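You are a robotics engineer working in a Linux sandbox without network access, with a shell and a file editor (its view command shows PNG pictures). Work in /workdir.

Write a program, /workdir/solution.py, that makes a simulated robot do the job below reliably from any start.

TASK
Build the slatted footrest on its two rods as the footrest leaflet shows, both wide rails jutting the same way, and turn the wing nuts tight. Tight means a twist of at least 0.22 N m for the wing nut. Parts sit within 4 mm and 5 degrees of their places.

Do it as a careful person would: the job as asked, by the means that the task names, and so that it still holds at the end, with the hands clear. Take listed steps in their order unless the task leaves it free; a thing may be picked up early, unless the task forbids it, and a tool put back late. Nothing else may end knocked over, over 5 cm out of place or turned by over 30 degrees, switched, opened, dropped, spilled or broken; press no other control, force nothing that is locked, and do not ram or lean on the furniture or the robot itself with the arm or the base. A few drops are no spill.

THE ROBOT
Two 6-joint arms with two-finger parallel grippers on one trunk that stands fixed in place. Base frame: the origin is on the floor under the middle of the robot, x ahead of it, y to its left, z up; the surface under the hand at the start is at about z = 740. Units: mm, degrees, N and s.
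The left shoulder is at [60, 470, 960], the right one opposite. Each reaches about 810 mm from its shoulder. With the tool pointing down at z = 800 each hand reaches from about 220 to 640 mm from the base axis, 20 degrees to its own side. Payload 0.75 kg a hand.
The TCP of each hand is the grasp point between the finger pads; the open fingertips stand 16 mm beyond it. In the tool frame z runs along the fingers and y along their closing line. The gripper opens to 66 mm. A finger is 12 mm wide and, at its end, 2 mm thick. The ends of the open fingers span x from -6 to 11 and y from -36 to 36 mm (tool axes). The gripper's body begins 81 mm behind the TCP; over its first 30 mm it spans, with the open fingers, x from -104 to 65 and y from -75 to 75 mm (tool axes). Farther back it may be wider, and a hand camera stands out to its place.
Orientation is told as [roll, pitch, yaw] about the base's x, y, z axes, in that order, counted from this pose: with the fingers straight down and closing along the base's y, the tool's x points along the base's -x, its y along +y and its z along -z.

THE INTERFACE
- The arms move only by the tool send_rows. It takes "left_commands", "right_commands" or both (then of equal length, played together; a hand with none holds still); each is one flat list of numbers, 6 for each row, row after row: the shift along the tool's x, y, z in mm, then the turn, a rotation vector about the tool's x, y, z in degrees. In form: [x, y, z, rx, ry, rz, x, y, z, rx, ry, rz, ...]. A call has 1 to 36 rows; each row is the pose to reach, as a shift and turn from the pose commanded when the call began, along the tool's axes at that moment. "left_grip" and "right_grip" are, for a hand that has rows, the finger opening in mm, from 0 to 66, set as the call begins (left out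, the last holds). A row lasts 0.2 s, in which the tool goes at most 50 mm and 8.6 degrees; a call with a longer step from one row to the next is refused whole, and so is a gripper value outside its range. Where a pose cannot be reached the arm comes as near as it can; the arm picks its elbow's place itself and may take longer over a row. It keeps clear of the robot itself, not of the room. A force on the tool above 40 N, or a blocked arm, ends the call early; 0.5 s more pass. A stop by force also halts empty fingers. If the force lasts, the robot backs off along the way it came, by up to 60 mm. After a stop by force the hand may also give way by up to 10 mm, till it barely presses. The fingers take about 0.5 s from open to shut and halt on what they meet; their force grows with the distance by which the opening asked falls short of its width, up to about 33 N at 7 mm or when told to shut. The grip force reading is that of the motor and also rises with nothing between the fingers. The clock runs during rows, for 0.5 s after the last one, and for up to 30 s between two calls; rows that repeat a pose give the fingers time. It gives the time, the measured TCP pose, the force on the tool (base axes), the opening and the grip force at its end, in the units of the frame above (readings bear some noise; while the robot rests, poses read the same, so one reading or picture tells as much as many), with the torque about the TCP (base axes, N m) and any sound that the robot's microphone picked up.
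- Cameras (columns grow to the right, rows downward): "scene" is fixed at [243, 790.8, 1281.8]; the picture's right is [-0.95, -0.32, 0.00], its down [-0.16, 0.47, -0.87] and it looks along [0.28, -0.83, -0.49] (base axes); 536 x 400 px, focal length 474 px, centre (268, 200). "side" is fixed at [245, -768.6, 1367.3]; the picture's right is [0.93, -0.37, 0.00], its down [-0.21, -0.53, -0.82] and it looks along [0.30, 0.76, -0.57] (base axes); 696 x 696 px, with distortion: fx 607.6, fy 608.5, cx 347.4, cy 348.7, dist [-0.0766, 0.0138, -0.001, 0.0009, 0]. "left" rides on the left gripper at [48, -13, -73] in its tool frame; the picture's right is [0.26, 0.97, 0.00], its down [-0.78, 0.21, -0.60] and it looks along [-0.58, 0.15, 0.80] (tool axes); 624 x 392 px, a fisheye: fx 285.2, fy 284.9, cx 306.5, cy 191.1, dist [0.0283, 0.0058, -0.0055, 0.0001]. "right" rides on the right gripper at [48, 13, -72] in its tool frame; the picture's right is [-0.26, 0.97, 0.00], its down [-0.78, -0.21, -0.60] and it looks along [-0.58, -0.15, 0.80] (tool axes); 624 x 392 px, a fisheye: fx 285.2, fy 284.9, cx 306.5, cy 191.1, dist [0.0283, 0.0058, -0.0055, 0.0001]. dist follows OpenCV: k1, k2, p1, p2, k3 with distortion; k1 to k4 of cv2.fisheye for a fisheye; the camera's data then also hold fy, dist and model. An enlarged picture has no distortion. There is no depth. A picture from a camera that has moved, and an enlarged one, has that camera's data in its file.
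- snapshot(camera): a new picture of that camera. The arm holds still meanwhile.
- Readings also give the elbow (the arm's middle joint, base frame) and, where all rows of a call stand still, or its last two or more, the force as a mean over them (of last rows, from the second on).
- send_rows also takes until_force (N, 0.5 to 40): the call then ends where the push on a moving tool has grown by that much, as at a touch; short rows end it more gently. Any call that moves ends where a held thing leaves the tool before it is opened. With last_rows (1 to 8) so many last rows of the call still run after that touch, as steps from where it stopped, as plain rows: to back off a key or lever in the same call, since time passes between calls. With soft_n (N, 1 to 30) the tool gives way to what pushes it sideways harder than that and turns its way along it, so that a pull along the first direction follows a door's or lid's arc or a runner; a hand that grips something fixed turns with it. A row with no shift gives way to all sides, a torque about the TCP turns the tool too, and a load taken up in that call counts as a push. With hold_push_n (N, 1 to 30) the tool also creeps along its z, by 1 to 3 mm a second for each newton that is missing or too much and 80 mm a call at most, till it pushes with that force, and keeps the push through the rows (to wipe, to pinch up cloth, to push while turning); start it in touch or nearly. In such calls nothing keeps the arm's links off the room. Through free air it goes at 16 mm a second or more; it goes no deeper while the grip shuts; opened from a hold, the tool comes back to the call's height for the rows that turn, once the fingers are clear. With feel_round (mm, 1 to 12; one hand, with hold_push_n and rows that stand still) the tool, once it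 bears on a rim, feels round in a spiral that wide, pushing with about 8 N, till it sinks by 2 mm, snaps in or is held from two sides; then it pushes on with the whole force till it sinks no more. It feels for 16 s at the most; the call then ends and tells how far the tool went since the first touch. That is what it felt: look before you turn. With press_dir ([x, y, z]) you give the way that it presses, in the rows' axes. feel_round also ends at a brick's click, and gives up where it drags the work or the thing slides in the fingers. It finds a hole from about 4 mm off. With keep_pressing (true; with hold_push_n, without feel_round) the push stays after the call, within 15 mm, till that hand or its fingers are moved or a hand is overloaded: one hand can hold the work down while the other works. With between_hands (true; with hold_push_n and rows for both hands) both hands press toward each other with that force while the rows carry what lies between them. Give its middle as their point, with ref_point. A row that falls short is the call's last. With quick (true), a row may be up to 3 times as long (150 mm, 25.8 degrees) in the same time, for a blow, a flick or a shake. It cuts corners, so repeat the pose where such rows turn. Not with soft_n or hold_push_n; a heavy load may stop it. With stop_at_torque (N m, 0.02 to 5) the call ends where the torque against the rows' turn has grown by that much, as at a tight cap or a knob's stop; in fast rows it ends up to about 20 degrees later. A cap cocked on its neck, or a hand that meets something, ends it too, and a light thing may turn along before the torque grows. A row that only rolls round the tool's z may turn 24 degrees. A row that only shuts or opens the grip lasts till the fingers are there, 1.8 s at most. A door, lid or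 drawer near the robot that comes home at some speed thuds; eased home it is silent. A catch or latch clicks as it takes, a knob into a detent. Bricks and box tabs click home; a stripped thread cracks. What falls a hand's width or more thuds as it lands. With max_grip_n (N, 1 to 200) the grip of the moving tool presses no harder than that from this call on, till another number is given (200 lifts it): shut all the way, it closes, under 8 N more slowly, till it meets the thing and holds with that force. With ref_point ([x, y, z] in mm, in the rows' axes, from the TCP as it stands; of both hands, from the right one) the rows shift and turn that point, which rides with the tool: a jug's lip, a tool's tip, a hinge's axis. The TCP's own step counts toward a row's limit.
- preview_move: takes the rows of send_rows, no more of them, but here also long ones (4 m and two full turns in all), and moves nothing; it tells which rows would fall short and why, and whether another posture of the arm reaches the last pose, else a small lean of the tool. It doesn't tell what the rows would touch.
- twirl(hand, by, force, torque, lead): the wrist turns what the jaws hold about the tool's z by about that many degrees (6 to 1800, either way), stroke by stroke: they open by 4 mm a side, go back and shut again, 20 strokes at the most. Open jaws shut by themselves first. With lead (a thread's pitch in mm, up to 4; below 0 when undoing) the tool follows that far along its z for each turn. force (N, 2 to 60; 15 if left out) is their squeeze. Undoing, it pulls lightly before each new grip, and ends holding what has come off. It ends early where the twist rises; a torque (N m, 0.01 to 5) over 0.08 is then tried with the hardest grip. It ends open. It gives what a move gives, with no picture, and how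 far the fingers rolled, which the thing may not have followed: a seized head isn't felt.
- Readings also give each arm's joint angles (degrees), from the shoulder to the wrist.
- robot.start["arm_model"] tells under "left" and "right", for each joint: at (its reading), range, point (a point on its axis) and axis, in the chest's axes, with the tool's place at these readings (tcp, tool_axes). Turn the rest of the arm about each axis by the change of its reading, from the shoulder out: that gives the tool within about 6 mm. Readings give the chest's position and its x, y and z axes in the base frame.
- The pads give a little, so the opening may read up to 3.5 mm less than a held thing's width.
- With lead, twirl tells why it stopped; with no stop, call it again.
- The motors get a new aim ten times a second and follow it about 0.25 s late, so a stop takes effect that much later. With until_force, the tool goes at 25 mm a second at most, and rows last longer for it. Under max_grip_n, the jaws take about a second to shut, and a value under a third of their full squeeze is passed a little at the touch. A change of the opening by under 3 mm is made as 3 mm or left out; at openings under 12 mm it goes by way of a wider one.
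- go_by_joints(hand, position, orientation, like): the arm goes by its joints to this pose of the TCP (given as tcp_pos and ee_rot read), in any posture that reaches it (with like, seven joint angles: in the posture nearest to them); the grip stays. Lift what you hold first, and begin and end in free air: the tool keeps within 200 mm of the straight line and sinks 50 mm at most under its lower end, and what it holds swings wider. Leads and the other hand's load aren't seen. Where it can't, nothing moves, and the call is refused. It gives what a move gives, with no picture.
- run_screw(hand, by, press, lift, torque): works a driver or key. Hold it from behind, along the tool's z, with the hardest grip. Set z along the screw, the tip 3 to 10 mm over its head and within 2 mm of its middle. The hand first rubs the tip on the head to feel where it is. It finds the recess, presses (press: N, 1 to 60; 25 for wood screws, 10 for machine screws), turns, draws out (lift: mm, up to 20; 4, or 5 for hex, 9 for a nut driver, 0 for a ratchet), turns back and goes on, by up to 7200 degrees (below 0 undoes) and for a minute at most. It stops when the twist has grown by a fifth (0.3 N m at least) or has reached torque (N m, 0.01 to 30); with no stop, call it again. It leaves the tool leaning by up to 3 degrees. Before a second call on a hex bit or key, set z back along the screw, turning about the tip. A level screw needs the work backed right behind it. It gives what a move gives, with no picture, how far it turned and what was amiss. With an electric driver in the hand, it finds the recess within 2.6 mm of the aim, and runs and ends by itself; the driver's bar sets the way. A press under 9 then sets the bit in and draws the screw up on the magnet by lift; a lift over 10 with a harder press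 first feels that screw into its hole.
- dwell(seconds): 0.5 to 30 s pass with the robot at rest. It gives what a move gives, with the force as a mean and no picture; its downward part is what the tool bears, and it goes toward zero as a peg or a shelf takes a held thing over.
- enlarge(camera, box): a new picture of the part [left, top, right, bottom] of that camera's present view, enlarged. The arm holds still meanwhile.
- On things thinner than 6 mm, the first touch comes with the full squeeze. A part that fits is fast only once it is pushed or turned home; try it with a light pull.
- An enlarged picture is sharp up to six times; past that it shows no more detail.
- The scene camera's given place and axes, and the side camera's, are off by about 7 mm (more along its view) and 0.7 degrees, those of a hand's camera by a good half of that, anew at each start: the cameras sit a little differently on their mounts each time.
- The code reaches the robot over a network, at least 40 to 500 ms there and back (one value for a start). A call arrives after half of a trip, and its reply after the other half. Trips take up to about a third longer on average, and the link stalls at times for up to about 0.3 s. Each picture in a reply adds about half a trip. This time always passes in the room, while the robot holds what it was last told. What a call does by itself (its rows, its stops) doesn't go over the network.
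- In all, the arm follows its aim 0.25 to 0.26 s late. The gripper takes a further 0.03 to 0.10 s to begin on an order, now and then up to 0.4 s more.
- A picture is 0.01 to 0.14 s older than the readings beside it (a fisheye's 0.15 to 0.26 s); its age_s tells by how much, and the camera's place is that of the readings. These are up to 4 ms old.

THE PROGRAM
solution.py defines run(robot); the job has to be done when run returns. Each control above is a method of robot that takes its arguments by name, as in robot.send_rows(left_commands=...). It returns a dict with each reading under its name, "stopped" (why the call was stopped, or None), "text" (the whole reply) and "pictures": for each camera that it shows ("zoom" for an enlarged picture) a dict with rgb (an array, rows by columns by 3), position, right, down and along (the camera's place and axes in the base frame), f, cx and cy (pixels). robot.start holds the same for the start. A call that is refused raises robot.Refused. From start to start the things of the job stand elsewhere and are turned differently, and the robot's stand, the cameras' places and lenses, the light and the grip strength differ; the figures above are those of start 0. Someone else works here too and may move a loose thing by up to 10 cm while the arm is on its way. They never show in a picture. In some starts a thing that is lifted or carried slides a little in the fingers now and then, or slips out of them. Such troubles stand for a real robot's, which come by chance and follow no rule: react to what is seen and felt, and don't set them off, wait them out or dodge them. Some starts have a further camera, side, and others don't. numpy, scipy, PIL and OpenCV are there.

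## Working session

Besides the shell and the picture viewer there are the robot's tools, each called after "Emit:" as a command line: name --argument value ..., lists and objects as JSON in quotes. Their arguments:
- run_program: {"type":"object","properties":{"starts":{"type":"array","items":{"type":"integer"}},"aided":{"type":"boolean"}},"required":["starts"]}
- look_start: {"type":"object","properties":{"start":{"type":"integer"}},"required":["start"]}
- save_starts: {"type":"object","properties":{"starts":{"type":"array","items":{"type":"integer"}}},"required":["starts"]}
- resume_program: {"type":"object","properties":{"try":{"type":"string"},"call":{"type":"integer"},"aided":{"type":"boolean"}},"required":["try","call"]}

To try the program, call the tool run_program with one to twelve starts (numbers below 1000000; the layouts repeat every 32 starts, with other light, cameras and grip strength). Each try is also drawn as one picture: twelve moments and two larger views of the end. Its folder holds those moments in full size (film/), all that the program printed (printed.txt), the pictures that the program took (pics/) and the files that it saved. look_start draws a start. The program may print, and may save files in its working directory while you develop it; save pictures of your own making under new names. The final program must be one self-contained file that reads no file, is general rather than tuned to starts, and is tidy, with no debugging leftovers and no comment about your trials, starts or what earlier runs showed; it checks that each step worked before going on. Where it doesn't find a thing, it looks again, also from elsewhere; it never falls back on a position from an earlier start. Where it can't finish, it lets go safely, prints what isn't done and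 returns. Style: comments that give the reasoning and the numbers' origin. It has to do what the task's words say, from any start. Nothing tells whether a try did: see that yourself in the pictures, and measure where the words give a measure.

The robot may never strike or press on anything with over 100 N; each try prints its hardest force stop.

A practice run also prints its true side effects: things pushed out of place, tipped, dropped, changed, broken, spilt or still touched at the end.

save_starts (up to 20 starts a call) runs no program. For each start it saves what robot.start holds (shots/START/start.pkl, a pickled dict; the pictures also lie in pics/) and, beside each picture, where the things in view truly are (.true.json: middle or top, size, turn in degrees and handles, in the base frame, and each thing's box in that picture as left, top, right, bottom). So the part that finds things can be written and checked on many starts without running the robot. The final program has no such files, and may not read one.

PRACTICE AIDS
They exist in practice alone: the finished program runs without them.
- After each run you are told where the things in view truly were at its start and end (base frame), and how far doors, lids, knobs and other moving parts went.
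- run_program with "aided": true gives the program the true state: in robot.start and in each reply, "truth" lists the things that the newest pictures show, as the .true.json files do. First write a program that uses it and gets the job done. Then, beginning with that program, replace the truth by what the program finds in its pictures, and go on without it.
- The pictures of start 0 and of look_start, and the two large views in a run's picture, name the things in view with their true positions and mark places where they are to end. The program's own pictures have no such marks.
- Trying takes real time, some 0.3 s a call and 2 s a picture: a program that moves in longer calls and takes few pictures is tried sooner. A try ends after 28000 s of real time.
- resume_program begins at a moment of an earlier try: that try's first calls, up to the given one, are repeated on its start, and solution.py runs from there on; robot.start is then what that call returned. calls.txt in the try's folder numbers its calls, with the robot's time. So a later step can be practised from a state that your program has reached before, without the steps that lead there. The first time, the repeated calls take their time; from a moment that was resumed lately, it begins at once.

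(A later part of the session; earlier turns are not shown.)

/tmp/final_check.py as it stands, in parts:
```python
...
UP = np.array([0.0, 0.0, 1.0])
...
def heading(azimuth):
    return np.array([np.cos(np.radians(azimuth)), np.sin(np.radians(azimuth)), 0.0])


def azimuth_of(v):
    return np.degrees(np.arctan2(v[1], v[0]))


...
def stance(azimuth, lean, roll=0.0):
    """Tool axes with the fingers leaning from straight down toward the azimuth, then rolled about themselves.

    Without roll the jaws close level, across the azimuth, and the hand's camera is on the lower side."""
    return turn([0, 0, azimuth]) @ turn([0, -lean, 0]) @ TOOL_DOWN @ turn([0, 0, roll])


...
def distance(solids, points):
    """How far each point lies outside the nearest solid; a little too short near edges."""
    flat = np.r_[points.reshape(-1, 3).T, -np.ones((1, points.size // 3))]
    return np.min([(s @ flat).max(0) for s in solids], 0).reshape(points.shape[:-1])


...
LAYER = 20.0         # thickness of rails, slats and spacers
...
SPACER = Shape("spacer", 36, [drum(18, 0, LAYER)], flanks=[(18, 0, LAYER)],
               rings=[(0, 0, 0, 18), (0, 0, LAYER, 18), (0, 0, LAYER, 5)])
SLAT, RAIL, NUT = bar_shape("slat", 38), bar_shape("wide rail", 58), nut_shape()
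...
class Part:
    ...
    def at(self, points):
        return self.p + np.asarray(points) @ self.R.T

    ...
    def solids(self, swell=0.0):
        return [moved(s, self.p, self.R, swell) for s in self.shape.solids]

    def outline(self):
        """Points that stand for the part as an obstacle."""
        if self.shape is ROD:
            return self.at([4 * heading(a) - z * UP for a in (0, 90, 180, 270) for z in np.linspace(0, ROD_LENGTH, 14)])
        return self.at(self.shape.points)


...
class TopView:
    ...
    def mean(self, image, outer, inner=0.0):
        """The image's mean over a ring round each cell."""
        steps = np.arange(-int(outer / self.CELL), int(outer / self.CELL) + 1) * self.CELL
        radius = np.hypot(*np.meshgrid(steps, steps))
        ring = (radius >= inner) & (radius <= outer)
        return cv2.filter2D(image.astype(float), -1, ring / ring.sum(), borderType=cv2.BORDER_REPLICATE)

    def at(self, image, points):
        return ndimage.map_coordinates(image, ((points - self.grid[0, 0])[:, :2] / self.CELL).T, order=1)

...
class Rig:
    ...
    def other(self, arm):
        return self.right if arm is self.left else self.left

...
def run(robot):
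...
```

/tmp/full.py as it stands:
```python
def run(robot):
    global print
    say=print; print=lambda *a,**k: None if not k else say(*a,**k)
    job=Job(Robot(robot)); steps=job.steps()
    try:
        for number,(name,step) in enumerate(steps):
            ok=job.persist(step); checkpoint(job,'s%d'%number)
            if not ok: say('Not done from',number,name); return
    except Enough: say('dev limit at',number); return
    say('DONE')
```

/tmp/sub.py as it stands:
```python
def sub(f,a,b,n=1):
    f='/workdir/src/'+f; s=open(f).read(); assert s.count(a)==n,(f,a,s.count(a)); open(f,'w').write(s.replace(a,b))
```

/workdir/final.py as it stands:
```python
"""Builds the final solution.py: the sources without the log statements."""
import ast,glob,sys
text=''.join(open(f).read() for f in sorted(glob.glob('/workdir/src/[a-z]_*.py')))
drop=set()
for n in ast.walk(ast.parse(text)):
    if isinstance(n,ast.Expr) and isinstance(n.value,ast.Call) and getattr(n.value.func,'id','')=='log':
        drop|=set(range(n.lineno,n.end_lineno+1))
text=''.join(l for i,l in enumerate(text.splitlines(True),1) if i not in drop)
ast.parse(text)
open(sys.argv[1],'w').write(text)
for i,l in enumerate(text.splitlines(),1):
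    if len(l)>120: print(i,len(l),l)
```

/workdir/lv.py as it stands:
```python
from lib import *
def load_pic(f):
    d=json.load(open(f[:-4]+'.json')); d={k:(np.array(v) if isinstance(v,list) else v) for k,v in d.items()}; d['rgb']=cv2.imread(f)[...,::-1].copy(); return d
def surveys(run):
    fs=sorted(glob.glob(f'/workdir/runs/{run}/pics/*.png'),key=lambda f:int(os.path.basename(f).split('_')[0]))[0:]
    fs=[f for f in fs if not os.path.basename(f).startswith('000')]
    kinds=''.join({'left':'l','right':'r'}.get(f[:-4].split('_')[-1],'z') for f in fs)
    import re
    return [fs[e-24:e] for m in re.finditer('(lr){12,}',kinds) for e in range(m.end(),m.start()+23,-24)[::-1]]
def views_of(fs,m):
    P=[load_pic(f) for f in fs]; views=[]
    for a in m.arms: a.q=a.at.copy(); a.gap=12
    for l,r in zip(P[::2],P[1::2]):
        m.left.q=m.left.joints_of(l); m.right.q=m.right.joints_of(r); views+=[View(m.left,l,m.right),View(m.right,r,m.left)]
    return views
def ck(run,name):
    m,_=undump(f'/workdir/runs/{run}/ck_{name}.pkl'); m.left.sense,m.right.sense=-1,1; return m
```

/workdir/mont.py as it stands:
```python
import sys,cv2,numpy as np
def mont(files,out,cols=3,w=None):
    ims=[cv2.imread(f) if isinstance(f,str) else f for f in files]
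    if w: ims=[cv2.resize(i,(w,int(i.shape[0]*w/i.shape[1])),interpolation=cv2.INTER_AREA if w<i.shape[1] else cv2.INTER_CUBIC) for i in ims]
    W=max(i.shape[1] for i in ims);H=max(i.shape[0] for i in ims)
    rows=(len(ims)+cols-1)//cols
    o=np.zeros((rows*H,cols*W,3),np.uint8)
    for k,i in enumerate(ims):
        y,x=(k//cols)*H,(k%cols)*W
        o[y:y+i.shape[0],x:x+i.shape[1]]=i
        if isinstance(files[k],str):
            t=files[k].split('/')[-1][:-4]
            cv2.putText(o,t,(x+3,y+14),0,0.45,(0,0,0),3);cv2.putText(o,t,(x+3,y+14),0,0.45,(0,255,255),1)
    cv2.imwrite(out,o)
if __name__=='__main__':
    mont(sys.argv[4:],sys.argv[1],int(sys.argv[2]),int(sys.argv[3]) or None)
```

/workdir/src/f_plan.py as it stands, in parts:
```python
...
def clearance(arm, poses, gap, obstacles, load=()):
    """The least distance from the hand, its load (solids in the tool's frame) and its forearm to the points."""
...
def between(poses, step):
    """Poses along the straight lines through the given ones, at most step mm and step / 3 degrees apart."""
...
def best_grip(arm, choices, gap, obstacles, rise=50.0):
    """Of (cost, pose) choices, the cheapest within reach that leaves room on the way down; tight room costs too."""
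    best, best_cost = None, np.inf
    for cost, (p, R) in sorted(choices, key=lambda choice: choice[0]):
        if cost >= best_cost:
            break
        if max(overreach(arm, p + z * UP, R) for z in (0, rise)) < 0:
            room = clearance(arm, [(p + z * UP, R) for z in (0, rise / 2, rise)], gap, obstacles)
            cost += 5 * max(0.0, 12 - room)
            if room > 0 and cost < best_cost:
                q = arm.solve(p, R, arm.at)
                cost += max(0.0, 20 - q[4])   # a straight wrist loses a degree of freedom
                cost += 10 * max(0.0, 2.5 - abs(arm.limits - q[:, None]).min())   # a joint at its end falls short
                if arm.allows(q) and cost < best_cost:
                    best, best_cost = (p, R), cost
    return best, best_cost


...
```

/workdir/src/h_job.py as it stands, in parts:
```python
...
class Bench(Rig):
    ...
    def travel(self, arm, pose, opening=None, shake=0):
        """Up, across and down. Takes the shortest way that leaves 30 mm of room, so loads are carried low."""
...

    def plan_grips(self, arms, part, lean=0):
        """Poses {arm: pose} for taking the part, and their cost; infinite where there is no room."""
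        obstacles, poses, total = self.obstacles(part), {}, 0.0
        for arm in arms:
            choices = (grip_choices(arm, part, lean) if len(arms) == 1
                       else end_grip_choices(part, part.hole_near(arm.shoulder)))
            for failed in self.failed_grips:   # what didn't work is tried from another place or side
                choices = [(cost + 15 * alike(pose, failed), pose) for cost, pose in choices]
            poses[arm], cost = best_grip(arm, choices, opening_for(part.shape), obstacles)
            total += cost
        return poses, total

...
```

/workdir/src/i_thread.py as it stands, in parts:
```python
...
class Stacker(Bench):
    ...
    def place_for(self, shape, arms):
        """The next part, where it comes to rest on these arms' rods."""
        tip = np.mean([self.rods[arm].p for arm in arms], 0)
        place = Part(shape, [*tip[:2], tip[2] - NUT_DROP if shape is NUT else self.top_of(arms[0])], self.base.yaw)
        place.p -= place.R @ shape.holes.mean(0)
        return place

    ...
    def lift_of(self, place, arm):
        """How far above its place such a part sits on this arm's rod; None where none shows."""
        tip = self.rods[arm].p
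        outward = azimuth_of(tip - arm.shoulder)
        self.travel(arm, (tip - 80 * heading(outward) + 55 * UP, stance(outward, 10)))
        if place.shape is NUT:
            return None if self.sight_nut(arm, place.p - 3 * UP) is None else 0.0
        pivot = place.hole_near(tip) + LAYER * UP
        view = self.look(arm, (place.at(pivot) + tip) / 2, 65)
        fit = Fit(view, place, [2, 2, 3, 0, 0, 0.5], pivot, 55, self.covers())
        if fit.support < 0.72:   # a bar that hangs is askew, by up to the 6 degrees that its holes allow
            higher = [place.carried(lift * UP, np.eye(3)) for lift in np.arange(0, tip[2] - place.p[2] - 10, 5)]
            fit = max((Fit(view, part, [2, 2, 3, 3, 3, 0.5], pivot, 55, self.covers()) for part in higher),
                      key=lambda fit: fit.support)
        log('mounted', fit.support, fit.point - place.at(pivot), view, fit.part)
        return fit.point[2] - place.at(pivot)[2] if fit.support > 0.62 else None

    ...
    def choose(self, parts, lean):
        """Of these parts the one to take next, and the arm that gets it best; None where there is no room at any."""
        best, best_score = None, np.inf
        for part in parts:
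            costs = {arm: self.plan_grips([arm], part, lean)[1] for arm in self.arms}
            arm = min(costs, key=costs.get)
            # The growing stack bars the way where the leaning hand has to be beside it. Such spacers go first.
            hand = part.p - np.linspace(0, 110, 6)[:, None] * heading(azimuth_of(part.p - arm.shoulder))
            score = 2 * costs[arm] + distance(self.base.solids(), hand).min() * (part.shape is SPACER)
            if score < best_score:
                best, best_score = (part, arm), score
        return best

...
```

View /workdir/v/m.png

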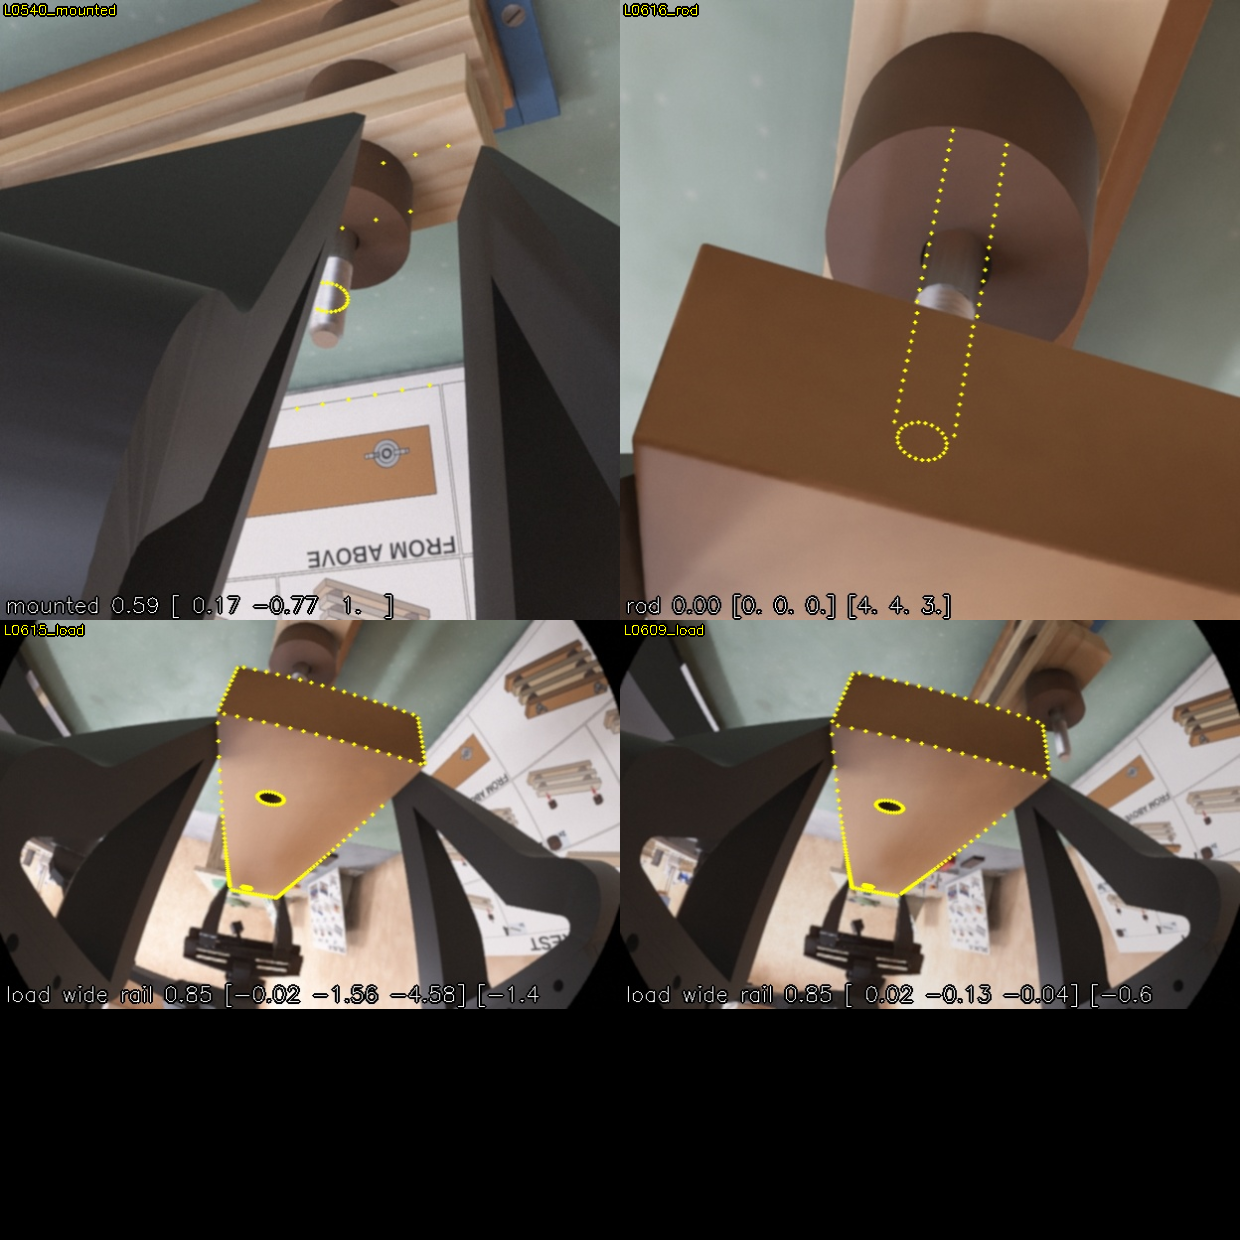

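```bash
cd /workdir; grep -E "mounted 0.(6|70|71|72|73|74)" runs/0{32,39,41}_*/log.txt; cat > /tmp/e2.py <<'E'
import sys; sys.path.insert(0,'/tmp')
from sub import sub
sub('i_thread.py','''        self.travel(arm, (tip - 80 * heading(outward) + 55 * UP, stance(outward, 10)))
''','''        self.travel(arm, (tip - 80 * heading(outward) + 55 * UP, stance(outward, 10)), 60)   # open, to hide nothing
''')
sub('i_thread.py','''        best, best_score = None, np.inf
        for part in parts:
            costs = {arm: self.plan_grips([arm], part, lean)[1] for arm in self.arms}
            arm = min(costs, key=costs.get)
            # The growing stack bars the way where the leaning hand has to be beside it. Such spacers go first.
            hand = part.p - np.linspace(0, 110, 6)[:, None] * heading(azimuth_of(part.p - arm.shoulder))
            score = 2 * costs[arm] + distance(self.base.solids(), hand).min() * (part.shape is SPACER)
            if score < best_score:
''','''        slats = [Part(SLAT, self.base.at(RAIL.holes.mean(0) + layer * LAYER * UP), self.base.yaw) for layer in (2, 4)]
        best, best_score = None, np.inf
        for part in parts:
            costs = {arm: self.plan_grips([arm], part, lean)[1] for arm in self.arms}
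            arm = min(costs, key=costs.get)
            if costs[arm] == np.inf:
                continue
            # A part goes first where the slats, once they are on, would bar the way to it.
            score = costs[arm] - 4 * min(self.plan_grips([arm], part, lean, slats)[1] - costs[arm], 100)
            if score < best_score:
''')
sub('h_job.py','''    def plan_grips(self, arms, part, lean=0):
        """Poses {arm: pose} for taking the part, and their cost; infinite where there is no room."""
        obstacles, poses, total = self.obstacles(part), {}, 0.0
''','''    def plan_grips(self, arms, part, lean=0, further_parts=()):
        """Poses {arm: pose} for taking the part, and their cost; infinite where there is no room."""
        obstacles = np.concatenate([self.obstacles(part), *(other.outline() for other in further_parts)])
        poses, total = {}, 0.0
''')
sub('f_plan.py','''            if room > 0 and cost < best_cost:
''','''            if room > -3 and cost < best_cost:   # the solids are drawn generously, and the soft arm yields to a graze
''')
sub('h_job.py','''        best, best_cost = None, np.inf
        for cost, route in sorted(routes, key=lambda entry: entry[0]):
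            if cost >= best_cost:
                break
            rooms = [clearance(arm, [step], max(arm.gap, opening or 0), obstacles, load)
                     for step in between([start] + route, 20)]
            cost += (np.clip(30 - np.array(rooms), 0, None) ** 2).sum() / 20
            if cost < best_cost and min(rooms) > 2:
''','''        gap, best, best_cost = max(arm.gap, opening or 0), None, np.inf
        least = min(2, clearance(arm, [start, pose], gap, obstacles, load) - 1)   # the ends themselves may be tight
        for cost, route in sorted(routes, key=lambda entry: entry[0]):
            if cost >= best_cost:
                break
            rooms = [clearance(arm, [step], gap, obstacles, load) for step in between([start] + route, 20)]
            cost += (np.clip(30 - np.array(rooms), 0, None) ** 2).sum() / 20
            if cost < best_cost and min(rooms) > max(least, -4):
''')
E
python3 /tmp/e2.py; cat > /tmp/d5.py <<'E'
import sys; sys.path.insert(0,'/workdir')
from lv import *
import time
from multiprocessing import Pool
def f(run):
    m=ck(run,'s0'); m.failed_grips=[]; out=[]; t=time.time()
    for k in range(6):
        c=m.choose([p for p in m.loose if p.shape is SPACER],30)
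        if not c: out.append('NONE'); break
        part,arm=c
        poses,cost=m.plan_grips([arm],part,30); p,R=poses[arm]
        out.append('(%d,%d) c%.0f t%.0f|'%(*part.p[:2],cost,np.degrees(np.arcsin(R[2,1]))))
        m.loose.remove(part); m.stack.append(m.place_for(SPACER,[m.arms[k%2]]))
        if k%2:
            sh=SLAT if k<5 else RAIL
            part,arm=m.choose([p for p in m.loose if p.shape is sh],22); out.append('B%.0f|'%m.plan_grips([arm],part,22)[1]); m.loose.remove(part)
            m.stack.append(m.place_for(sh,m.arms))
    return run[4:]+' '+' '.join(out)+' %.0fs'%(time.time()-t)
runs=[f'041_start{s}' for s in (132,133,134,137,140,141,147,148,154,156,158,159)]+[f'039_start{s}' for s in range(114,126)]+[f'032_start{s}' for s in (0,1,2,3,7,8,10,11,14,15,16,17)]
with Pool(4) as P:
    for l in P.imap(f,runs): print(l,flush=True)
E
cd /tmp; nproc; OMP_NUM_THREADS=1 python3 /tmp/d5.py
```

```text
runs/032_start11/log.txt:414 692s mounted 0.62 [ 0.39 -0.48  0.27]
runs/032_start3/log.txt:191 321s mounted 0.71 [1.3  0.07 0.38]
2
start132 (647,173) c4 t0| (592,235) c2 t0| B0| (626,347) c2 t0| (528,246) c5 t0| B0| (443,160) c5 t0| (501,327) c6 t0| B1| 28s
start133 (608,308) c2 t0| (750,318) c5 t0| B0| (511,243) c5 t0| (475,298) c6 t0| B0| (521,350) c6 t0| (703,167) c6 t0| B0| 23s
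start134 (665,233) c0 t0| (698,317) c0 t0| B0| (539,247) c4 t0| (588,327) c5 t0| B29| (601,271) c2 t0| (510,318) c6 t0| B0| 24s
start137 (713,250) c0 t0| (605,303) c2 t0| B3| (620,373) c3 t0| (697,170) c4 t0| B0| (521,254) c5 t0| (443,254) c8 t0| B0| 27s
start140 (631,130) c42 t0| (641,244) c0 t0| B18| (725,349) c0 t0| (603,325) c3 t0| B31| (539,263) c5 t0| (497,350) c8 t0| B4| 31s
start141 (614,127) c57 t0| (651,185) c2 t0| B0| (718,332) c0 t0| (596,293) c2 t0| B0| (492,257) c8 t0| (495,322) c6 t0| B0| 32s
start147 (686,141) c20 t0| (601,236) c4 t0| B8| (591,307) c3 t0| (556,373) c5 t0| B0| (477,234) c6 t0| (457,335) c8 t0| B0| 32s
start148 (669,199) c0 t0| (697,280) c0 t0| B55| (600,362) c2 t0| (530,253) c4 t0| B0| (407,306) c7 t0| (475,179) c7 t0| B0| 25s
start154 (682,113) c35 t0| (681,203) c0 t0| B0| (634,296) c0 t0| (500,284) c6 t0| B0| (527,356) c6 t0| (413,186) c7 t0| B0| 27s
start156 (676,145) c31 t5| (657,202) c2 t0| B0| (540,247) c6 t0| (605,340) c3 t0| B0| (624,267) c0 t0| (542,314) c4 t0| B0| 24s
start158 (662,128) c2 t0| (600,241) c2 t0| B0| (685,212) c0 t0| (599,318) c3 t0| B0| (541,357) c5 t0| (403,299) c8 t0| B0| 36s
start159 (643,151) c10 t0| (594,249) c2 t0| B19| (670,240) c0 t0| (623,373) c2 t0| B0| (522,337) c6 t0| (483,260) c6 t0| B0| 30s
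start114 (663,151) c0 t0| (595,243) c2 t0| B0| (682,327) c0 t0| (598,320) c2 t0| B17| (537,313) c5 t0| (454,188) c6 t0| B0| 27s
start115 (689,140) c22 t0| (603,235) c4 t0| B8| (594,306) c3 t0| (558,372) c5 t0| B0| (479,233) c6 t0| (459,335) c8 t0| B0| 37s
start116 (671,199) c0 t0| (699,280) c0 t0| B54| (602,361) c2 t0| (532,252) c4 t0| B0| (410,305) c7 t0| (477,178) c7 t0| B0| 28s
start117 (610,235) c0 t0| (491,144) c3 t0| B0| (685,232) c0 t0| (628,349) c0 t0| B1| (557,317) c4 t0| (443,216) c6 t0| B0| 23s
start118 (708,341) c0 t0| (615,292) c2 t0| B0| (685,239) c4 t0| (685,179) c0 t0| B5| (535,245) c5 t0| (493,352) c8 t0| B0| 31s
start119 (665,206) c0 t0| (595,247) c1 t0| B0| (623,325) c1 t0| (685,342) c0 t0| B0| (531,357) c5 t0| (476,209) c5 t0| B0| 19s
start120 (638,130) c35 t0| (579,296) c4 t0| B0| (746,315) c4 t0| (456,132) c4 t0| B0| (506,283) c6 t0| (444,344) c8 t0| B0| 33s
start121 (646,192) c0 t0| (705,282) c0 t0| B18| (586,309) c4 t0| (533,248) c5 t0| B0| (707,162) c6 t0| (434,228) c8 t0| B0| 25s
start122 (681,111) c39 t0| (680,201) c0 t0| B0| (634,295) c0 t0| (526,354) c6 t0| B0| (499,282) c6 t0| (412,185) c8 t0| B0| 25s
start123 (648,152) c4 t0| (674,354) c0 t0| B4| (637,255) c0 t0| (594,334) c3 t0| B0| (530,280) c5 t0| (470,308) c8 t0| B7| 28s
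start124 (677,146) c31 t5| (658,203) c2 t0| B0| (541,248) c6 t0| (606,341) c2 t0| B0| (625,269) c0 t0| (543,315) c4 t0| B0| 20s
start125 (640,163) c8 t0| (636,244) c0 t0| B0| (700,287) c0 t0| (578,303) c4 t0| B0| (517,322) c6 t0| (514,262) c5 t0| B0| 26s
start0 (656,167) c6 t0| (542,259) c6 t0| B0| (670,349) c0 t0| (683,259) c0 t0| B0| (547,328) c5 t0| (462,209) c6 t0| B0| 24s
start1 (689,123) c20 t0| (622,341) c2 t0| B8| (608,277) c2 t0| (716,200) c4 t0| B0| (532,249) c4 t0| (450,330) c8 t0| B0| 25s
start2 (636,112) c30 t0| (653,187) c0 t0| B0| (585,248) c2 t0| (686,261) c0 t0| B8| (581,345) c4 t0| (509,289) c5 t0| B0| 23s
start3 (679,133) c4 t0| (605,234) c1 t0| B0| (484,123) c4 t0| (702,299) c0 t0| B0| (606,319) c2 t0| (514,301) c6 t0| B0| 21s
start7 (656,145) c4 t0| (599,230) c0 t0| B1| (680,228) c0 t0| (615,346) c2 t0| B0| (522,329) c5 t0| (525,256) c4 t0| B0| 20s
start8 (648,205) c4 t0| (554,254) c4 t0| B0| (678,265) c0 t0| (547,347) c5 t0| B0| (473,199) c5 t0| (707,144) c32 t0| B0| 23s
start10 (658,116) c3 t0| (591,232) c1 t0| B0| (680,224) c0 t0| (598,311) c2 t0| B31| (512,297) c5 t0| (450,199) c6 t0| B0| 23s
start11 (649,172) c2 t0| (600,250) c4 t0| B0| (707,273) c0 t0| (605,316) c2 t0| B0| (538,314) c5 t0| (477,244) c6 t0| B0| 24s
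start14 (680,166) c0 t0| (721,328) c0 t0| B4| (612,288) c2 t0| (548,294) c5 t0| B0| (442,234) c7 t0| (477,315) c8 t0| B0| 31s
start15 (656,173) c2 t0| (551,257) c4 t0| B0| (610,261) c2 t0| (562,364) c5 t0| B5| (435,131) c5 t0| (479,258) c6 t0| B0| 25s
start16 (658,176) c5 t0| (600,252) c0 t0| B0| (679,237) c0 t0| (645,337) c0 t0| B0| (544,320) c4 t0| (405,208) c8 t0| B2| 25s
start17 (670,150) c0 t0| (691,252) c0 t0| B0| (692,333) c0 t0| (608,297) c2 t0| B0| (517,269) c5 t0| (418,250) c8 t0| B6| 20s
```

```bash
cd /workdir; cat > /tmp/e3.py <<'E'
import sys; sys.path.insert(0,'/tmp')
from sub import sub
sub('i_thread.py','''            if costs[arm] == np.inf:
                continue
            # A part goes first where the slats, once they are on, would bar the way to it.
            score = costs[arm] - 4 * min(self.plan_grips([arm], part, lean, slats)[1] - costs[arm], 100)
''','''            score = costs[arm]
            if part.shape is SPACER and score < np.inf:   # it goes first where the slats, once on, would bar the way
                score -= 4 * min(self.plan_grips([arm], part, lean, slats)[1] - score, 100)
''')
E
python3 /tmp/e3.py; sed 's/steps=job.steps()/steps=job.steps()[:3]/' /tmp/full.py > /tmp/first.py; ./mk.sh < /tmp/first.py; python3 final.py /tmp/final_check.py
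```

```text
(no output)
```

Emit:
run_program --starts '[141,13,45,77,156,124,140,122]' --aided true

```text
start 141: the program ran to its end; ended at 263 s after 143 calls; force stops 0; side effects: none; picture: runs/042_start141/film.png
truly, at the start (base frame, mm): round spacer middle [507.0, 253.0, 750.0], turned 77.0 degrees; round spacer middle [511.0, 319.0, 750.0], turned 129.0 degrees; footrest slat middle [558.0, -183.0, 750.0], turned 177.0 degrees; round spacer middle [665.0, 179.0, 750.0], turned 88.0 degrees; round spacer middle [611.0, 288.0, 750.0], turned 107.0 degrees; footrest slat middle [562.0, -256.0, 750.0], turned -177.0 degrees; round spacer middle [628.0, 122.0, 750.0], turned 72.0 degrees; round spacer middle [734.0, 325.0, 750.0], turned 117.0 degrees; wide beech rail middle [624.0, -340.0, 750.0], turned -176.0 degrees; wing nut middle [441.0, 144.0, 752.0], turned 101.0 degrees; wing nut middle [342.0, 292.0, 752.0], turned 102.0 degrees; locking peg middle [469.0, 526.0, 760.0], turned 90.0 degrees; peg rest middle [472.0, 550.0, 750.0], turned -90.0 degrees; tote side middle [541.0, 580.0, 788.0], turned -90.0 degrees; locking peg middle [469.0, 575.0, 760.0], turned 90.0 degrees; tote side middle [593.0, 580.0, 788.0], turned -90.0 degrees
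truly, at the end (base frame, mm): round spacer middle [507.0, 253.0, 750.0], turned 77.0 degrees; round spacer middle [511.0, 319.0, 750.0], turned 129.0 degrees; footrest slat middle [558.0, -183.0, 750.0], turned 177.0 degrees; round spacer middle [547.0, -81.0, 770.0], turned 41.0 degrees; round spacer middle [611.0, 288.0, 750.0], turned 107.0 degrees; footrest slat middle [562.0, -256.0, 750.0], turned -177.0 degrees; round spacer middle [547.0, 140.0, 770.0], turned 77.0 degrees; round spacer middle [734.0, 325.0, 750.0], turned 117.0 degrees; wide beech rail middle [624.0, -340.0, 750.0], turned -176.0 degrees; wing nut middle [441.0, 144.0, 752.0], turned 101.0 degrees; wing nut middle [342.0, 292.0, 752.0], turned 102.0 degrees; locking peg middle [469.0, 526.0, 760.0], turned 90.0 degrees; peg rest middle [472.0, 550.0, 750.0], turned -90.0 degrees; locking peg middle [469.0, 575.0, 760.0], turned 90.0 degrees; tote side middle [541.0, 580.0, 788.0], turned -90.0 degrees; tote side middle [593.0, 580.0, 788.0], turned -90.0 degrees
DONE

start 13: the program ran to its end; ended at 231 s after 144 calls; force stops 0; side effects: none; picture: runs/042_start13/film.png
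truly, at the start (base frame, mm): round spacer middle [507.0, 253.0, 750.0], turned 77.0 degrees; round spacer middle [511.0, 319.0, 750.0], turned 129.0 degrees; footrest slat middle [558.0, -183.0, 750.0], turned 177.0 degrees; round spacer middle [665.0, 179.0, 750.0], turned 88.0 degrees; round spacer middle [611.0, 288.0, 750.0], turned 107.0 degrees; footrest slat middle [562.0, -256.0, 750.0], turned -177.0 degrees; round spacer middle [628.0, 122.0, 750.0], turned 72.0 degrees; round spacer middle [734.0, 325.0, 750.0], turned 117.0 degrees; wide beech rail middle [624.0, -340.0, 750.0], turned -176.0 degrees; wing nut middle [441.0, 144.0, 752.0], turned 101.0 degrees; wing nut middle [342.0, 292.0, 752.0], turned 102.0 degrees; locking peg middle [469.0, 526.0, 760.0], turned 90.0 degrees; rail with two rods middle [557.0, 30.0, 817.0], turned -90.0 degrees; peg rest middle [472.0, 550.0, 750.0], turned -90.0 degrees; locking peg middle [469.0, 575.0, 760.0], turned 90.0 degrees
truly, at the end (base frame, mm): round spacer middle [507.0, 253.0, 750.0], turned 77.0 degrees; round spacer middle [511.0, 319.0, 750.0], turned 129.0 degrees; footrest slat middle [558.0, -183.0, 750.0], turned 177.0 degrees; round spacer middle [547.0, -79.0, 770.0], turned 41.0 degrees; round spacer middle [611.0, 288.0, 750.0], turned 107.0 degrees; footrest slat middle [562.0, -256.0, 750.0], turned -177.0 degrees; round spacer middle [547.0, 140.0, 770.0], turned 78.0 degrees; round spacer middle [734.0, 325.0, 750.0], turned 117.0 degrees; wide beech rail middle [624.0, -340.0, 750.0], turned -176.0 degrees; wing nut middle [441.0, 144.0, 752.0], turned 101.0 degrees; wing nut middle [342.0, 292.0, 752.0], turned 102.0 degrees; locking peg middle [469.0, 526.0, 760.0], turned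 90.0 degrees; peg rest middle [472.0, 550.0, 750.0], turned -90.0 degrees; locking peg middle [469.0, 575.0, 760.0], turned 90.0 degrees; tote side middle [541.0, 580.0, 788.0], turned -90.0 degrees; tote side middle [593.0, 580.0, 788.0], turned -90.0 degrees
DONE

start 45: the program ran to its end; ended at 255 s after 144 calls; force stops 0; side effects: none; picture: runs/042_start45/film.png
truly, at the start (base frame, mm): round spacer middle [507.0, 253.0, 750.0], turned 77.0 degrees; round spacer middle [511.0, 318.0, 750.0], turned 129.0 degrees; footrest slat middle [558.0, -183.0, 750.0], turned 177.0 degrees; round spacer middle [665.0, 179.0, 750.0], turned 88.0 degrees; round spacer middle [611.0, 287.0, 750.0], turned 107.0 degrees; footrest slat middle [562.0, -256.0, 750.0], turned -177.0 degrees; round spacer middle [628.0, 122.0, 750.0], turned 72.0 degrees; round spacer middle [734.0, 324.0, 750.0], turned 117.0 degrees; wide beech rail middle [624.0, -341.0, 750.0], turned -176.0 degrees; wing nut middle [441.0, 144.0, 752.0], turned 101.0 degrees; wing nut middle [343.0, 291.0, 752.0], turned 102.0 degrees; rail with two rods middle [557.0, 30.0, 817.0], turned -90.0 degrees; locking peg middle [469.0, 526.0, 760.0], turned 90.0 degrees
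truly, at the end (base frame, mm): round spacer middle [507.0, 253.0, 750.0], turned 77.0 degrees; round spacer middle [511.0, 318.0, 750.0], turned 129.0 degrees; footrest slat middle [558.0, -183.0, 750.0], turned 177.0 degrees; round spacer middle [546.0, -80.0, 770.0], turned 40.0 degrees; round spacer middle [611.0, 287.0, 750.0], turned 107.0 degrees; footrest slat middle [562.0, -256.0, 750.0], turned -177.0 degrees; round spacer middle [547.0, 140.0, 770.0], turned 78.0 degrees; round spacer middle [734.0, 324.0, 750.0], turned 117.0 degrees; wide beech rail middle [624.0, -341.0, 750.0], turned -176.0 degrees; wing nut middle [441.0, 144.0, 752.0], turned 101.0 degrees; wing nut middle [343.0, 291.0, 752.0], turned 102.0 degrees; locking peg middle [469.0, 526.0, 760.0], turned 90.0 degrees; peg rest middle [472.0, 550.0, 750.0], turned -90.0 degrees; locking peg middle [469.0, 574.0, 760.0], turned 90.0 degrees; tote side middle [541.0, 580.0, 788.0], turned -90.0 degrees; tote side middle [593.0, 580.0, 788.0], turned -90.0 degrees
DONE

start 77: the program ran to its end; ended at 299 s after 146 calls; force stops 0; side effects: none; picture: runs/042_start77/film.png
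truly, at the start (base frame, mm): round spacer middle [507.0, 253.0, 750.0], turned 77.0 degrees; round spacer middle [511.0, 319.0, 750.0], turned 129.0 degrees; footrest slat middle [558.0, -183.0, 750.0], turned 177.0 degrees; round spacer middle [665.0, 179.0, 750.0], turned 88.0 degrees; round spacer middle [611.0, 288.0, 750.0], turned 107.0 degrees; footrest slat middle [562.0, -256.0, 750.0], turned -177.0 degrees; round spacer middle [628.0, 122.0, 750.0], turned 72.0 degrees; round spacer middle [734.0, 325.0, 750.0], turned 117.0 degrees; wide beech rail middle [624.0, -340.0, 750.0], turned -176.0 degrees; wing nut middle [441.0, 144.0, 752.0], turned 101.0 degrees; wing nut middle [342.0, 292.0, 752.0], turned 102.0 degrees; rail with two rods middle [557.0, 30.0, 817.0], turned -90.0 degrees; locking peg middle [469.0, 526.0, 760.0], turned 90.0 degrees; peg rest middle [472.0, 550.0, 750.0], turned -90.0 degrees; locking peg middle [469.0, 575.0, 760.0], turned 90.0 degrees
truly, at the end (base frame, mm): round spacer middle [507.0, 253.0, 750.0], turned 77.0 degrees; round spacer middle [511.0, 319.0, 750.0], turned 129.0 degrees; footrest slat middle [558.0, -183.0, 750.0], turned 177.0 degrees; round spacer middle [546.0, -81.0, 770.0], turned 44.0 degrees; round spacer middle [611.0, 288.0, 750.0], turned 107.0 degrees; footrest slat middle [562.0, -256.0, 750.0], turned -177.0 degrees; round spacer middle [547.0, 139.0, 770.0], turned 78.0 degrees; round spacer middle [734.0, 325.0, 750.0], turned 117.0 degrees; wide beech rail middle [624.0, -340.0, 750.0], turned -176.0 degrees; wing nut middle [441.0, 144.0, 752.0], turned 101.0 degrees; wing nut middle [342.0, 292.0, 752.0], turned 102.0 degrees; locking peg middle [469.0, 526.0, 760.0], turned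 90.0 degrees; peg rest middle [472.0, 550.0, 750.0], turned -90.0 degrees; locking peg middle [469.0, 575.0, 760.0], turned 90.0 degrees; tote side middle [541.0, 580.0, 788.0], turned -90.0 degrees; tote side middle [593.0, 580.0, 788.0], turned -90.0 degrees
DONE

start 156: the program ran to its end; ended at 253 s after 128 calls; force stops 0; side effects: none; picture: runs/042_start156/film.png
truly, at the start (base frame, mm): round spacer middle [537.0, 251.0, 750.0], turned 119.0 degrees; round spacer middle [539.0, 317.0, 750.0], turned 72.0 degrees; footrest slat middle [530.0, -178.0, 750.0], turned 177.0 degrees; round spacer middle [672.0, 149.0, 750.0], turned 97.0 degrees; round spacer middle [601.0, 344.0, 750.0], turned 99.0 degrees; footrest slat middle [520.0, -271.0, 750.0], turned -178.0 degrees; round spacer middle [653.0, 206.0, 750.0], turned 78.0 degrees; round spacer middle [620.0, 271.0, 750.0], turned 64.0 degrees; wide beech rail middle [535.0, -352.0, 750.0], turned 178.0 degrees; wing nut middle [339.0, 155.0, 752.0], turned 80.0 degrees; wing nut middle [365.0, 259.0, 752.0], turned 106.0 degrees; locking peg middle [469.0, 526.0, 760.0], turned 90.0 degrees; rail with two rods middle [557.0, 30.0, 817.0], turned -90.0 degrees; peg rest middle [472.0, 550.0, 750.0], turned -90.0 degrees; locking peg middle [469.0, 574.0, 760.0], turned 90.0 degrees; tote side middle [541.0, 580.0, 788.0], turned -90.0 degrees
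truly, at the end (base frame, mm): round spacer middle [537.0, 251.0, 750.0], turned 119.0 degrees; round spacer middle [539.0, 317.0, 750.0], turned 72.0 degrees; footrest slat middle [530.0, -178.0, 750.0], turned 177.0 degrees; round spacer middle [548.0, 139.0, 770.0], turned 124.0 degrees; round spacer middle [601.0, 344.0, 750.0], turned 99.0 degrees; footrest slat middle [520.0, -271.0, 750.0], turned -178.0 degrees; round spacer middle [547.0, -81.0, 770.0], turned 42.0 degrees; round spacer middle [620.0, 271.0, 750.0], turned 64.0 degrees; wide beech rail middle [535.0, -352.0, 750.0], turned 178.0 degrees; wing nut middle [339.0, 155.0, 752.0], turned 80.0 degrees; wing nut middle [365.0, 259.0, 752.0], turned 106.0 degrees; locking peg middle [469.0, 526.0, 760.0], turned 90.0 degrees; locking peg middle [469.0, 574.0, 760.0], turned 90.0 degrees; peg rest middle [472.0, 550.0, 750.0], turned -90.0 degrees; tote side middle [541.0, 580.0, 788.0], turned -90.0 degrees; tote side middle [593.0, 580.0, 788.0], turned -90.0 degrees
DONE

start 124: the program ran to its end; ended at 317 s after 201 calls; force stops 0; side effects: none; picture: runs/042_start124/film.png
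truly, at the start (base frame, mm): round spacer middle [537.0, 251.0, 750.0], turned 119.0 degrees; round spacer middle [539.0, 317.0, 750.0], turned 72.0 degrees; footrest slat middle [530.0, -178.0, 750.0], turned 177.0 degrees; round spacer middle [672.0, 149.0, 750.0], turned 97.0 degrees; round spacer middle [601.0, 344.0, 750.0], turned 99.0 degrees; footrest slat middle [520.0, -271.0, 750.0], turned -178.0 degrees; round spacer middle [653.0, 206.0, 750.0], turned 78.0 degrees; round spacer middle [620.0, 271.0, 750.0], turned 64.0 degrees; wide beech rail middle [535.0, -352.0, 750.0], turned 178.0 degrees; wing nut middle [339.0, 155.0, 752.0], turned 80.0 degrees; wing nut middle [365.0, 259.0, 752.0], turned 106.0 degrees; locking peg middle [469.0, 526.0, 760.0], turned 90.0 degrees; peg rest middle [472.0, 550.0, 750.0], turned -90.0 degrees; rail with two rods middle [557.0, 30.0, 817.0], turned -90.0 degrees; tote side middle [541.0, 580.0, 788.0], turned -90.0 degrees; locking peg middle [469.0, 574.0, 760.0], turned 90.0 degrees
truly, at the end (base frame, mm): round spacer middle [537.0, 251.0, 750.0], turned 119.0 degrees; round spacer middle [539.0, 317.0, 750.0], turned 72.0 degrees; footrest slat middle [530.0, -178.0, 750.0], turned 177.0 degrees; round spacer middle [548.0, 140.0, 770.0], turned 124.0 degrees; round spacer middle [601.0, 344.0, 750.0], turned 99.0 degrees; footrest slat middle [520.0, -271.0, 750.0], turned -178.0 degrees; round spacer middle [547.0, -80.0, 770.0], turned 61.0 degrees; round spacer middle [620.0, 271.0, 750.0], turned 64.0 degrees; wide beech rail middle [535.0, -352.0, 750.0], turned 178.0 degrees; wing nut middle [339.0, 155.0, 752.0], turned 80.0 degrees; wing nut middle [365.0, 259.0, 752.0], turned 106.0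 degrees; locking peg middle [469.0, 526.0, 760.0], turned 90.0 degrees; locking peg middle [469.0, 574.0, 760.0], turned 90.0 degrees; peg rest middle [472.0, 550.0, 750.0], turned -90.0 degrees; tote side middle [541.0, 580.0, 788.0], turned -90.0 degrees; short board stand middle [567.0, 580.0, 758.0], turned 0.0 degrees
DONE

start 140: the program ran to its end; ended at 342 s after 224 calls; force stops 0; side effects: none; picture: runs/042_start140/film.png
truly, at the start (base frame, mm): round spacer middle [541.0, 253.0, 750.0], turned 73.0 degrees; round spacer middle [501.0, 342.0, 750.0], turned 81.0 degrees; footrest slat middle [590.0, -192.0, 750.0], turned 180.0 degrees; round spacer middle [631.0, 120.0, 750.0], turned 123.0 degrees; round spacer middle [607.0, 315.0, 750.0], turned 110.0 degrees; footrest slat middle [568.0, -255.0, 750.0], turned -178.0 degrees; round spacer middle [643.0, 234.0, 750.0], turned 110.0 degrees; round spacer middle [729.0, 337.0, 750.0], turned 107.0 degrees; wide beech rail middle [443.0, -331.0, 750.0], turned -178.0 degrees; wing nut middle [460.0, 176.0, 752.0], turned 138.0 degrees; wing nut middle [440.0, 242.0, 752.0], turned 143.0 degrees; locking peg middle [469.0, 526.0, 760.0], turned 90.0 degrees; peg rest middle [472.0, 550.0, 750.0], turned -90.0 degrees; rail with two rods middle [557.0, 30.0, 817.0], turned -90.0 degrees; locking peg middle [469.0, 574.0, 760.0], turned 90.0 degrees; tote side middle [541.0, 580.0, 788.0], turned -90.0 degrees
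truly, at the end (base frame, mm): round spacer middle [541.0, 253.0, 750.0], turned 73.0 degrees; round spacer middle [501.0, 342.0, 750.0], turned 81.0 degrees; footrest slat middle [590.0, -192.0, 750.0], turned 180.0 degrees; round spacer middle [546.0, 139.0, 770.0], turned 124.0 degrees; round spacer middle [607.0, 315.0, 750.0], turned 110.0 degrees; footrest slat middle [568.0, -255.0, 750.0], turned -178.0 degrees; round spacer middle [333.0, -45.0, 750.0], turned 87.0 degrees; round spacer middle [546.0, -81.0, 770.0], turned 28.0 degrees; wide beech rail middle [443.0, -331.0, 750.0], turned -178.0 degrees; wing nut middle [460.0, 176.0, 752.0], turned 138.0 degrees; wing nut middle [440.0, 242.0, 752.0], turned 143.0 degrees; locking peg middle [469.0, 526.0, 760.0], turned 90.0 degrees; peg rest middle [472.0, 550.0, 750.0], turned -90.0 degrees; locking peg middle [469.0, 574.0, 760.0], turned 90.0 degrees; tote side middle [541.0, 580.0, 788.0], turned -90.0 degrees; tote side middle [593.0, 580.0, 788.0], turned -90.0 degrees
DONE

start 122: the program ran to its end; ended at 222 s after 128 calls; force stops 0; side effects: none; picture: runs/042_start122/film.png
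truly, at the start (base frame, mm): round spacer middle [414.0, 185.0, 750.0], turned 109.0 degrees; round spacer middle [502.0, 283.0, 750.0], turned 85.0 degrees; footrest slat middle [539.0, -172.0, 750.0], turned 175.0 degrees; round spacer middle [684.0, 113.0, 750.0], turned 58.0 degrees; round spacer middle [528.0, 355.0, 750.0], turned 73.0 degrees; footrest slat middle [653.0, -267.0, 750.0], turned 174.0 degrees; round spacer middle [683.0, 203.0, 750.0], turned 86.0 degrees; round spacer middle [636.0, 296.0, 750.0], turned 119.0 degrees; wide beech rail middle [563.0, -353.0, 750.0], turned 179.0 degrees; wing nut middle [356.0, 193.0, 752.0], turned 103.0 degrees; wing nut middle [474.0, 346.0, 752.0], turned 82.0 degrees; rail with two rods middle [557.0, 30.0, 817.0], turned -90.0 degrees; locking peg middle [469.0, 526.0, 760.0], turned 90.0 degrees; peg rest middle [472.0, 550.0, 750.0], turned -90.0 degrees; locking peg middle [469.0, 574.0, 760.0], turned 90.0 degrees
truly, at the end (base frame, mm): round spacer middle [414.0, 185.0, 750.0], turned 109.0 degrees; round spacer middle [502.0, 283.0, 750.0], turned 85.0 degrees; footrest slat middle [539.0, -172.0, 750.0], turned 175.0 degrees; round spacer middle [547.0, 139.0, 770.0], turned 51.0 degrees; round spacer middle [528.0, 355.0, 750.0], turned 73.0 degrees; footrest slat middle [653.0, -267.0, 750.0], turned 174.0 degrees; round spacer middle [683.0, 203.0, 750.0], turned 86.0 degrees; round spacer middle [548.0, -80.0, 770.0], turned 61.0 degrees; wide beech rail middle [563.0, -353.0, 750.0], turned 179.0 degrees; wing nut middle [356.0, 193.0, 752.0], turned 103.0 degrees; wing nut middle [474.0, 346.0, 752.0], turned 82.0 degrees; locking peg middle [469.0, 526.0, 760.0], turned 90.0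 degrees; peg rest middle [472.0, 550.0, 750.0], turned -90.0 degrees; locking peg middle [469.0, 574.0, 760.0], turned 90.0 degrees; tote side middle [541.0, 580.0, 788.0], turned -90.0 degrees; tote side middle [593.0, 580.0, 788.0], turned -90.0 degrees
DONE
```

```bash
cd /workdir; for s in 141 13 77 156 124 122; do echo == $s; grep -E "down|shut|Trouble|load" runs/042_start$s/log.txt | head -7 | cut -c1-170; done; grep -h -B3 Trouble runs/042_start124/log.txt | cut -c1-200
```

```text
== 141
56 99s down [([ 2.78, -0.97,  8.86])]
57 101s shut [(32.3, ([ 3.14, -1.42,  8.43]))]
60 104s load spacer 0.91 [ 0.87 -0.25 -0.01] [ 0.89 -0.4  -0.  ] up [ 0.01 -0.02  1.  ] in [ 5.91  0.38 16.66] 32.30
63 111s load spacer 0.93 [ 0.04 -0.05 -0.02] [ 0.07 -0.02  0.  ] up [-0.    0.01  1.  ] in [ 5.86  0.39 16.7 ] 32.30
71 125s down [([ 0.32, -0.31,  3.34])]
72 127s shut [(32.3, ([ 1.65, -1.32,  4.28]))]
75 130s load spacer 0.96 [ 1.17 -1.26  1.04] [ 0.14 -0.26 -0.  ] up [-0. -0.  1.] in [ 2.42  0.32 12.84] 32.30
== 13
56 86s down [([ 2.4 , -1.71,  7.55])]
57 88s shut [(32.5, ([ 2.11, -1.64,  6.45]))]
60 90s load spacer 0.90 [0.08 0.42 0.33] [ 0.11 -0.02 -0.  ] up [ 0.02 -0.01  1.  ] in [ 5.36  0.42 14.39] 32.50
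63 96s load spacer 0.92 [ 0.03 -0.05 -0.03] [-0.06  0.05 -0.  ] up [-0.  0.  1.] in [ 5.32  0.42 14.44] 32.50
71 108s down [([ 1.52, -1.08,  3.38])]
72 109s shut [(32.2, ([ 0.52, -1.45,  3.41]))]
75 112s load spacer 0.94 [0.   0.71 0.36] [-0.14  0.04  0.  ] up [ 0.   -0.01  1.  ] in [ 3.92  0.38 11.87] 32.20
== 77
56 110s down [([ 0.51, -2.04,  3.64])]
57 112s shut [(32.3, ([ 1.56, -2.46,  6.85]))]
60 115s load spacer 0.95 [ 2.36 -0.11  4.02] [-3.07  2.62 -0.  ] up [0.05 0.05 1.  ] in [ 2.33 -0.08 12.53] 32.30
63 122s load spacer 0.96 [ 0.04 -0.06 -0.03] [-0.09  0.17  0.  ] up [-0.    0.01  1.  ] in [ 2.27 -0.07 12.58] 32.30
71 138s down [([-0.03, -0.83,  2.69])]
72 140s shut [(32.3, ([ 0.76, -0.83,  2.72]))]
75 143s load spacer 0.97 [ 0.14 -0.44 -0.35] [-0.04  0.19  0.  ] up [-0.  0.  1.] in [ 2.57 -0.13 12.56] 32.30
== 156
56 107s down [([ 0.46, -0.96,  3.1 ])]
57 109s shut [(33.6, ([ 0.44, -1.3 ,  3.51]))]
60 112s load spacer 0.97 [ 0.12 -0.66  1.28] [ 3.4 -2.1  0. ] up [-0.04 -0.06  1.  ] in [ 3.01  0.63 12.24] 33.60
64 121s load spacer 0.98 [ 0.06 -0.02 -0.08] [0.08 0.04 0.  ] up [-0.   -0.01  1.  ] in [ 3.    0.65 12.35] 33.60
68 126s load spacer 0.97 [-0.06  0.03  0.04] [ 0.02 -0.02  0.  ] up [ 0. -0.  1.] in [ 3.03  0.64 12.28] 33.60
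73 136s load spacer 0.97 [ 0.02 -0.   -0.03] [-0.01 -0.   -0.  ] up [ 0.02 -0.01  1.  ] in [ 3.03  0.65 12.31] 33.60
86 168s down [([ 1.16, -0.62,  5.66])]
== 124
56 88s down [([ 2.27, -0.83,  4.29])]
57 89s shut [(32.5, ([ 2.37, -1.12,  4.81]))]
60 92s load spacer 0.44 [ 0.65 -1.4   2.67] [ 2.18 -1.95 -0.01] up [-0.03 -0.04  1.  ] in [ 3.07  2.   12.17] 32.50
60 92s Trouble the spacer does not sit in the left hand as it should
129 194s down [([ 1.8 , -0.56,  3.62])]
130 195s shut [(32.3, ([ 2.21, -0.74,  4.13]))]
133 198s load spacer 0.94 [-0.77  0.51  2.29] [ 1.55 -4.4  -0.01] up [-0.07 -0.03  1.  ] in [ 4.61  0.91 10.56] 32.30
== 122
56 93s down [([1.54, 0.24, 9.05])]
57 95s shut [(34.8, ([ 2.62, -0.23, 11.26]))]
60 98s load spacer 0.95 [ 1.03 -0.28  2.1 ] [-0.3   0.27 -0.  ] up [ 0.02 -0.    1.  ] in [ 8.11  0.25 16.51] 34.80
64 106s load spacer 0.94 [ 0.14 -0.07 -0.07] [ 0.06 -0.02  0.  ] up [ 0.01 -0.01  1.  ] in [ 8.03  0.27 16.66] 34.80
68 110s load spacer 0.94 [ 0.04 -0.02 -0.03] [-0.01 -0.   -0.  ] up [ 0. -0.  1.] in [ 8.02  0.27 16.71] 34.80
73 119s load spacer 0.93 [-0.06  0.01  0.03] [-0.07 -0.   -0.  ] up [ 0.02 -0.02  1.  ] in [ 8.04  0.25 16.65] 34.80
86 148s down [([ 1.91, -1.58,  3.1 ])]
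56 88s down [([ 2.27, -0.83,  4.29])]
57 89s shut [(32.5, ([ 2.37, -1.12,  4.81]))]
60 92s load spacer 0.44 [ 0.65 -1.4   2.67] [ 2.18 -1.95 -0.01] up [-0.03 -0.04  1.  ] in [ 3.07  2.   12.17] 32.50
60 92s Trouble the spacer does not sit in the left hand as it should
```

```bash
cd /workdir; python3 mont.py v/m.png 2 620 runs/042_start124/L0060_load.jpg runs/042_start124/L0133_load.jpg; grep -E "hover|found" runs/042_start124/log.txt | cut -c1-200 | head -5
```

```text
51 48s found [('scer', 544, 248, 0), ('scer', 546, 314, 0), ('scer', 609, 340, 0), ('scer', 627, 268, 0), ('scer', 660, 203, 0), ('scer', 679, 146, 0), ('slat', 524, -274, 2), ('slat', 535, -181, -3),
51 48s found [('scer', 543, 247, 0), ('scer', 545, 313, 0), ('scer', 608, 339, 0), ('scer', 627, 267, 0), ('scer', 659, 202, 0), ('scer', 679, 145, 0), ('slat', 524, -275, 2), ('slat', 535, -182, -3),
54 83s hover spacer 0.93 0.93 [ 0.65 -0.23  0.47]
124 165s found [('scer', 543, 247, 0), ('scer', 545, 313, 0), ('scer', 608, 339, 0), ('scer', 627, 267, 0), ('scer', 659, 202, 0), ('scer', 677, 145, 0), ('slat', 524, -275, 2), ('slat', 535, -182, -3
127 189s hover spacer 0.93 0.93 [0.49 0.37 0.35]
```

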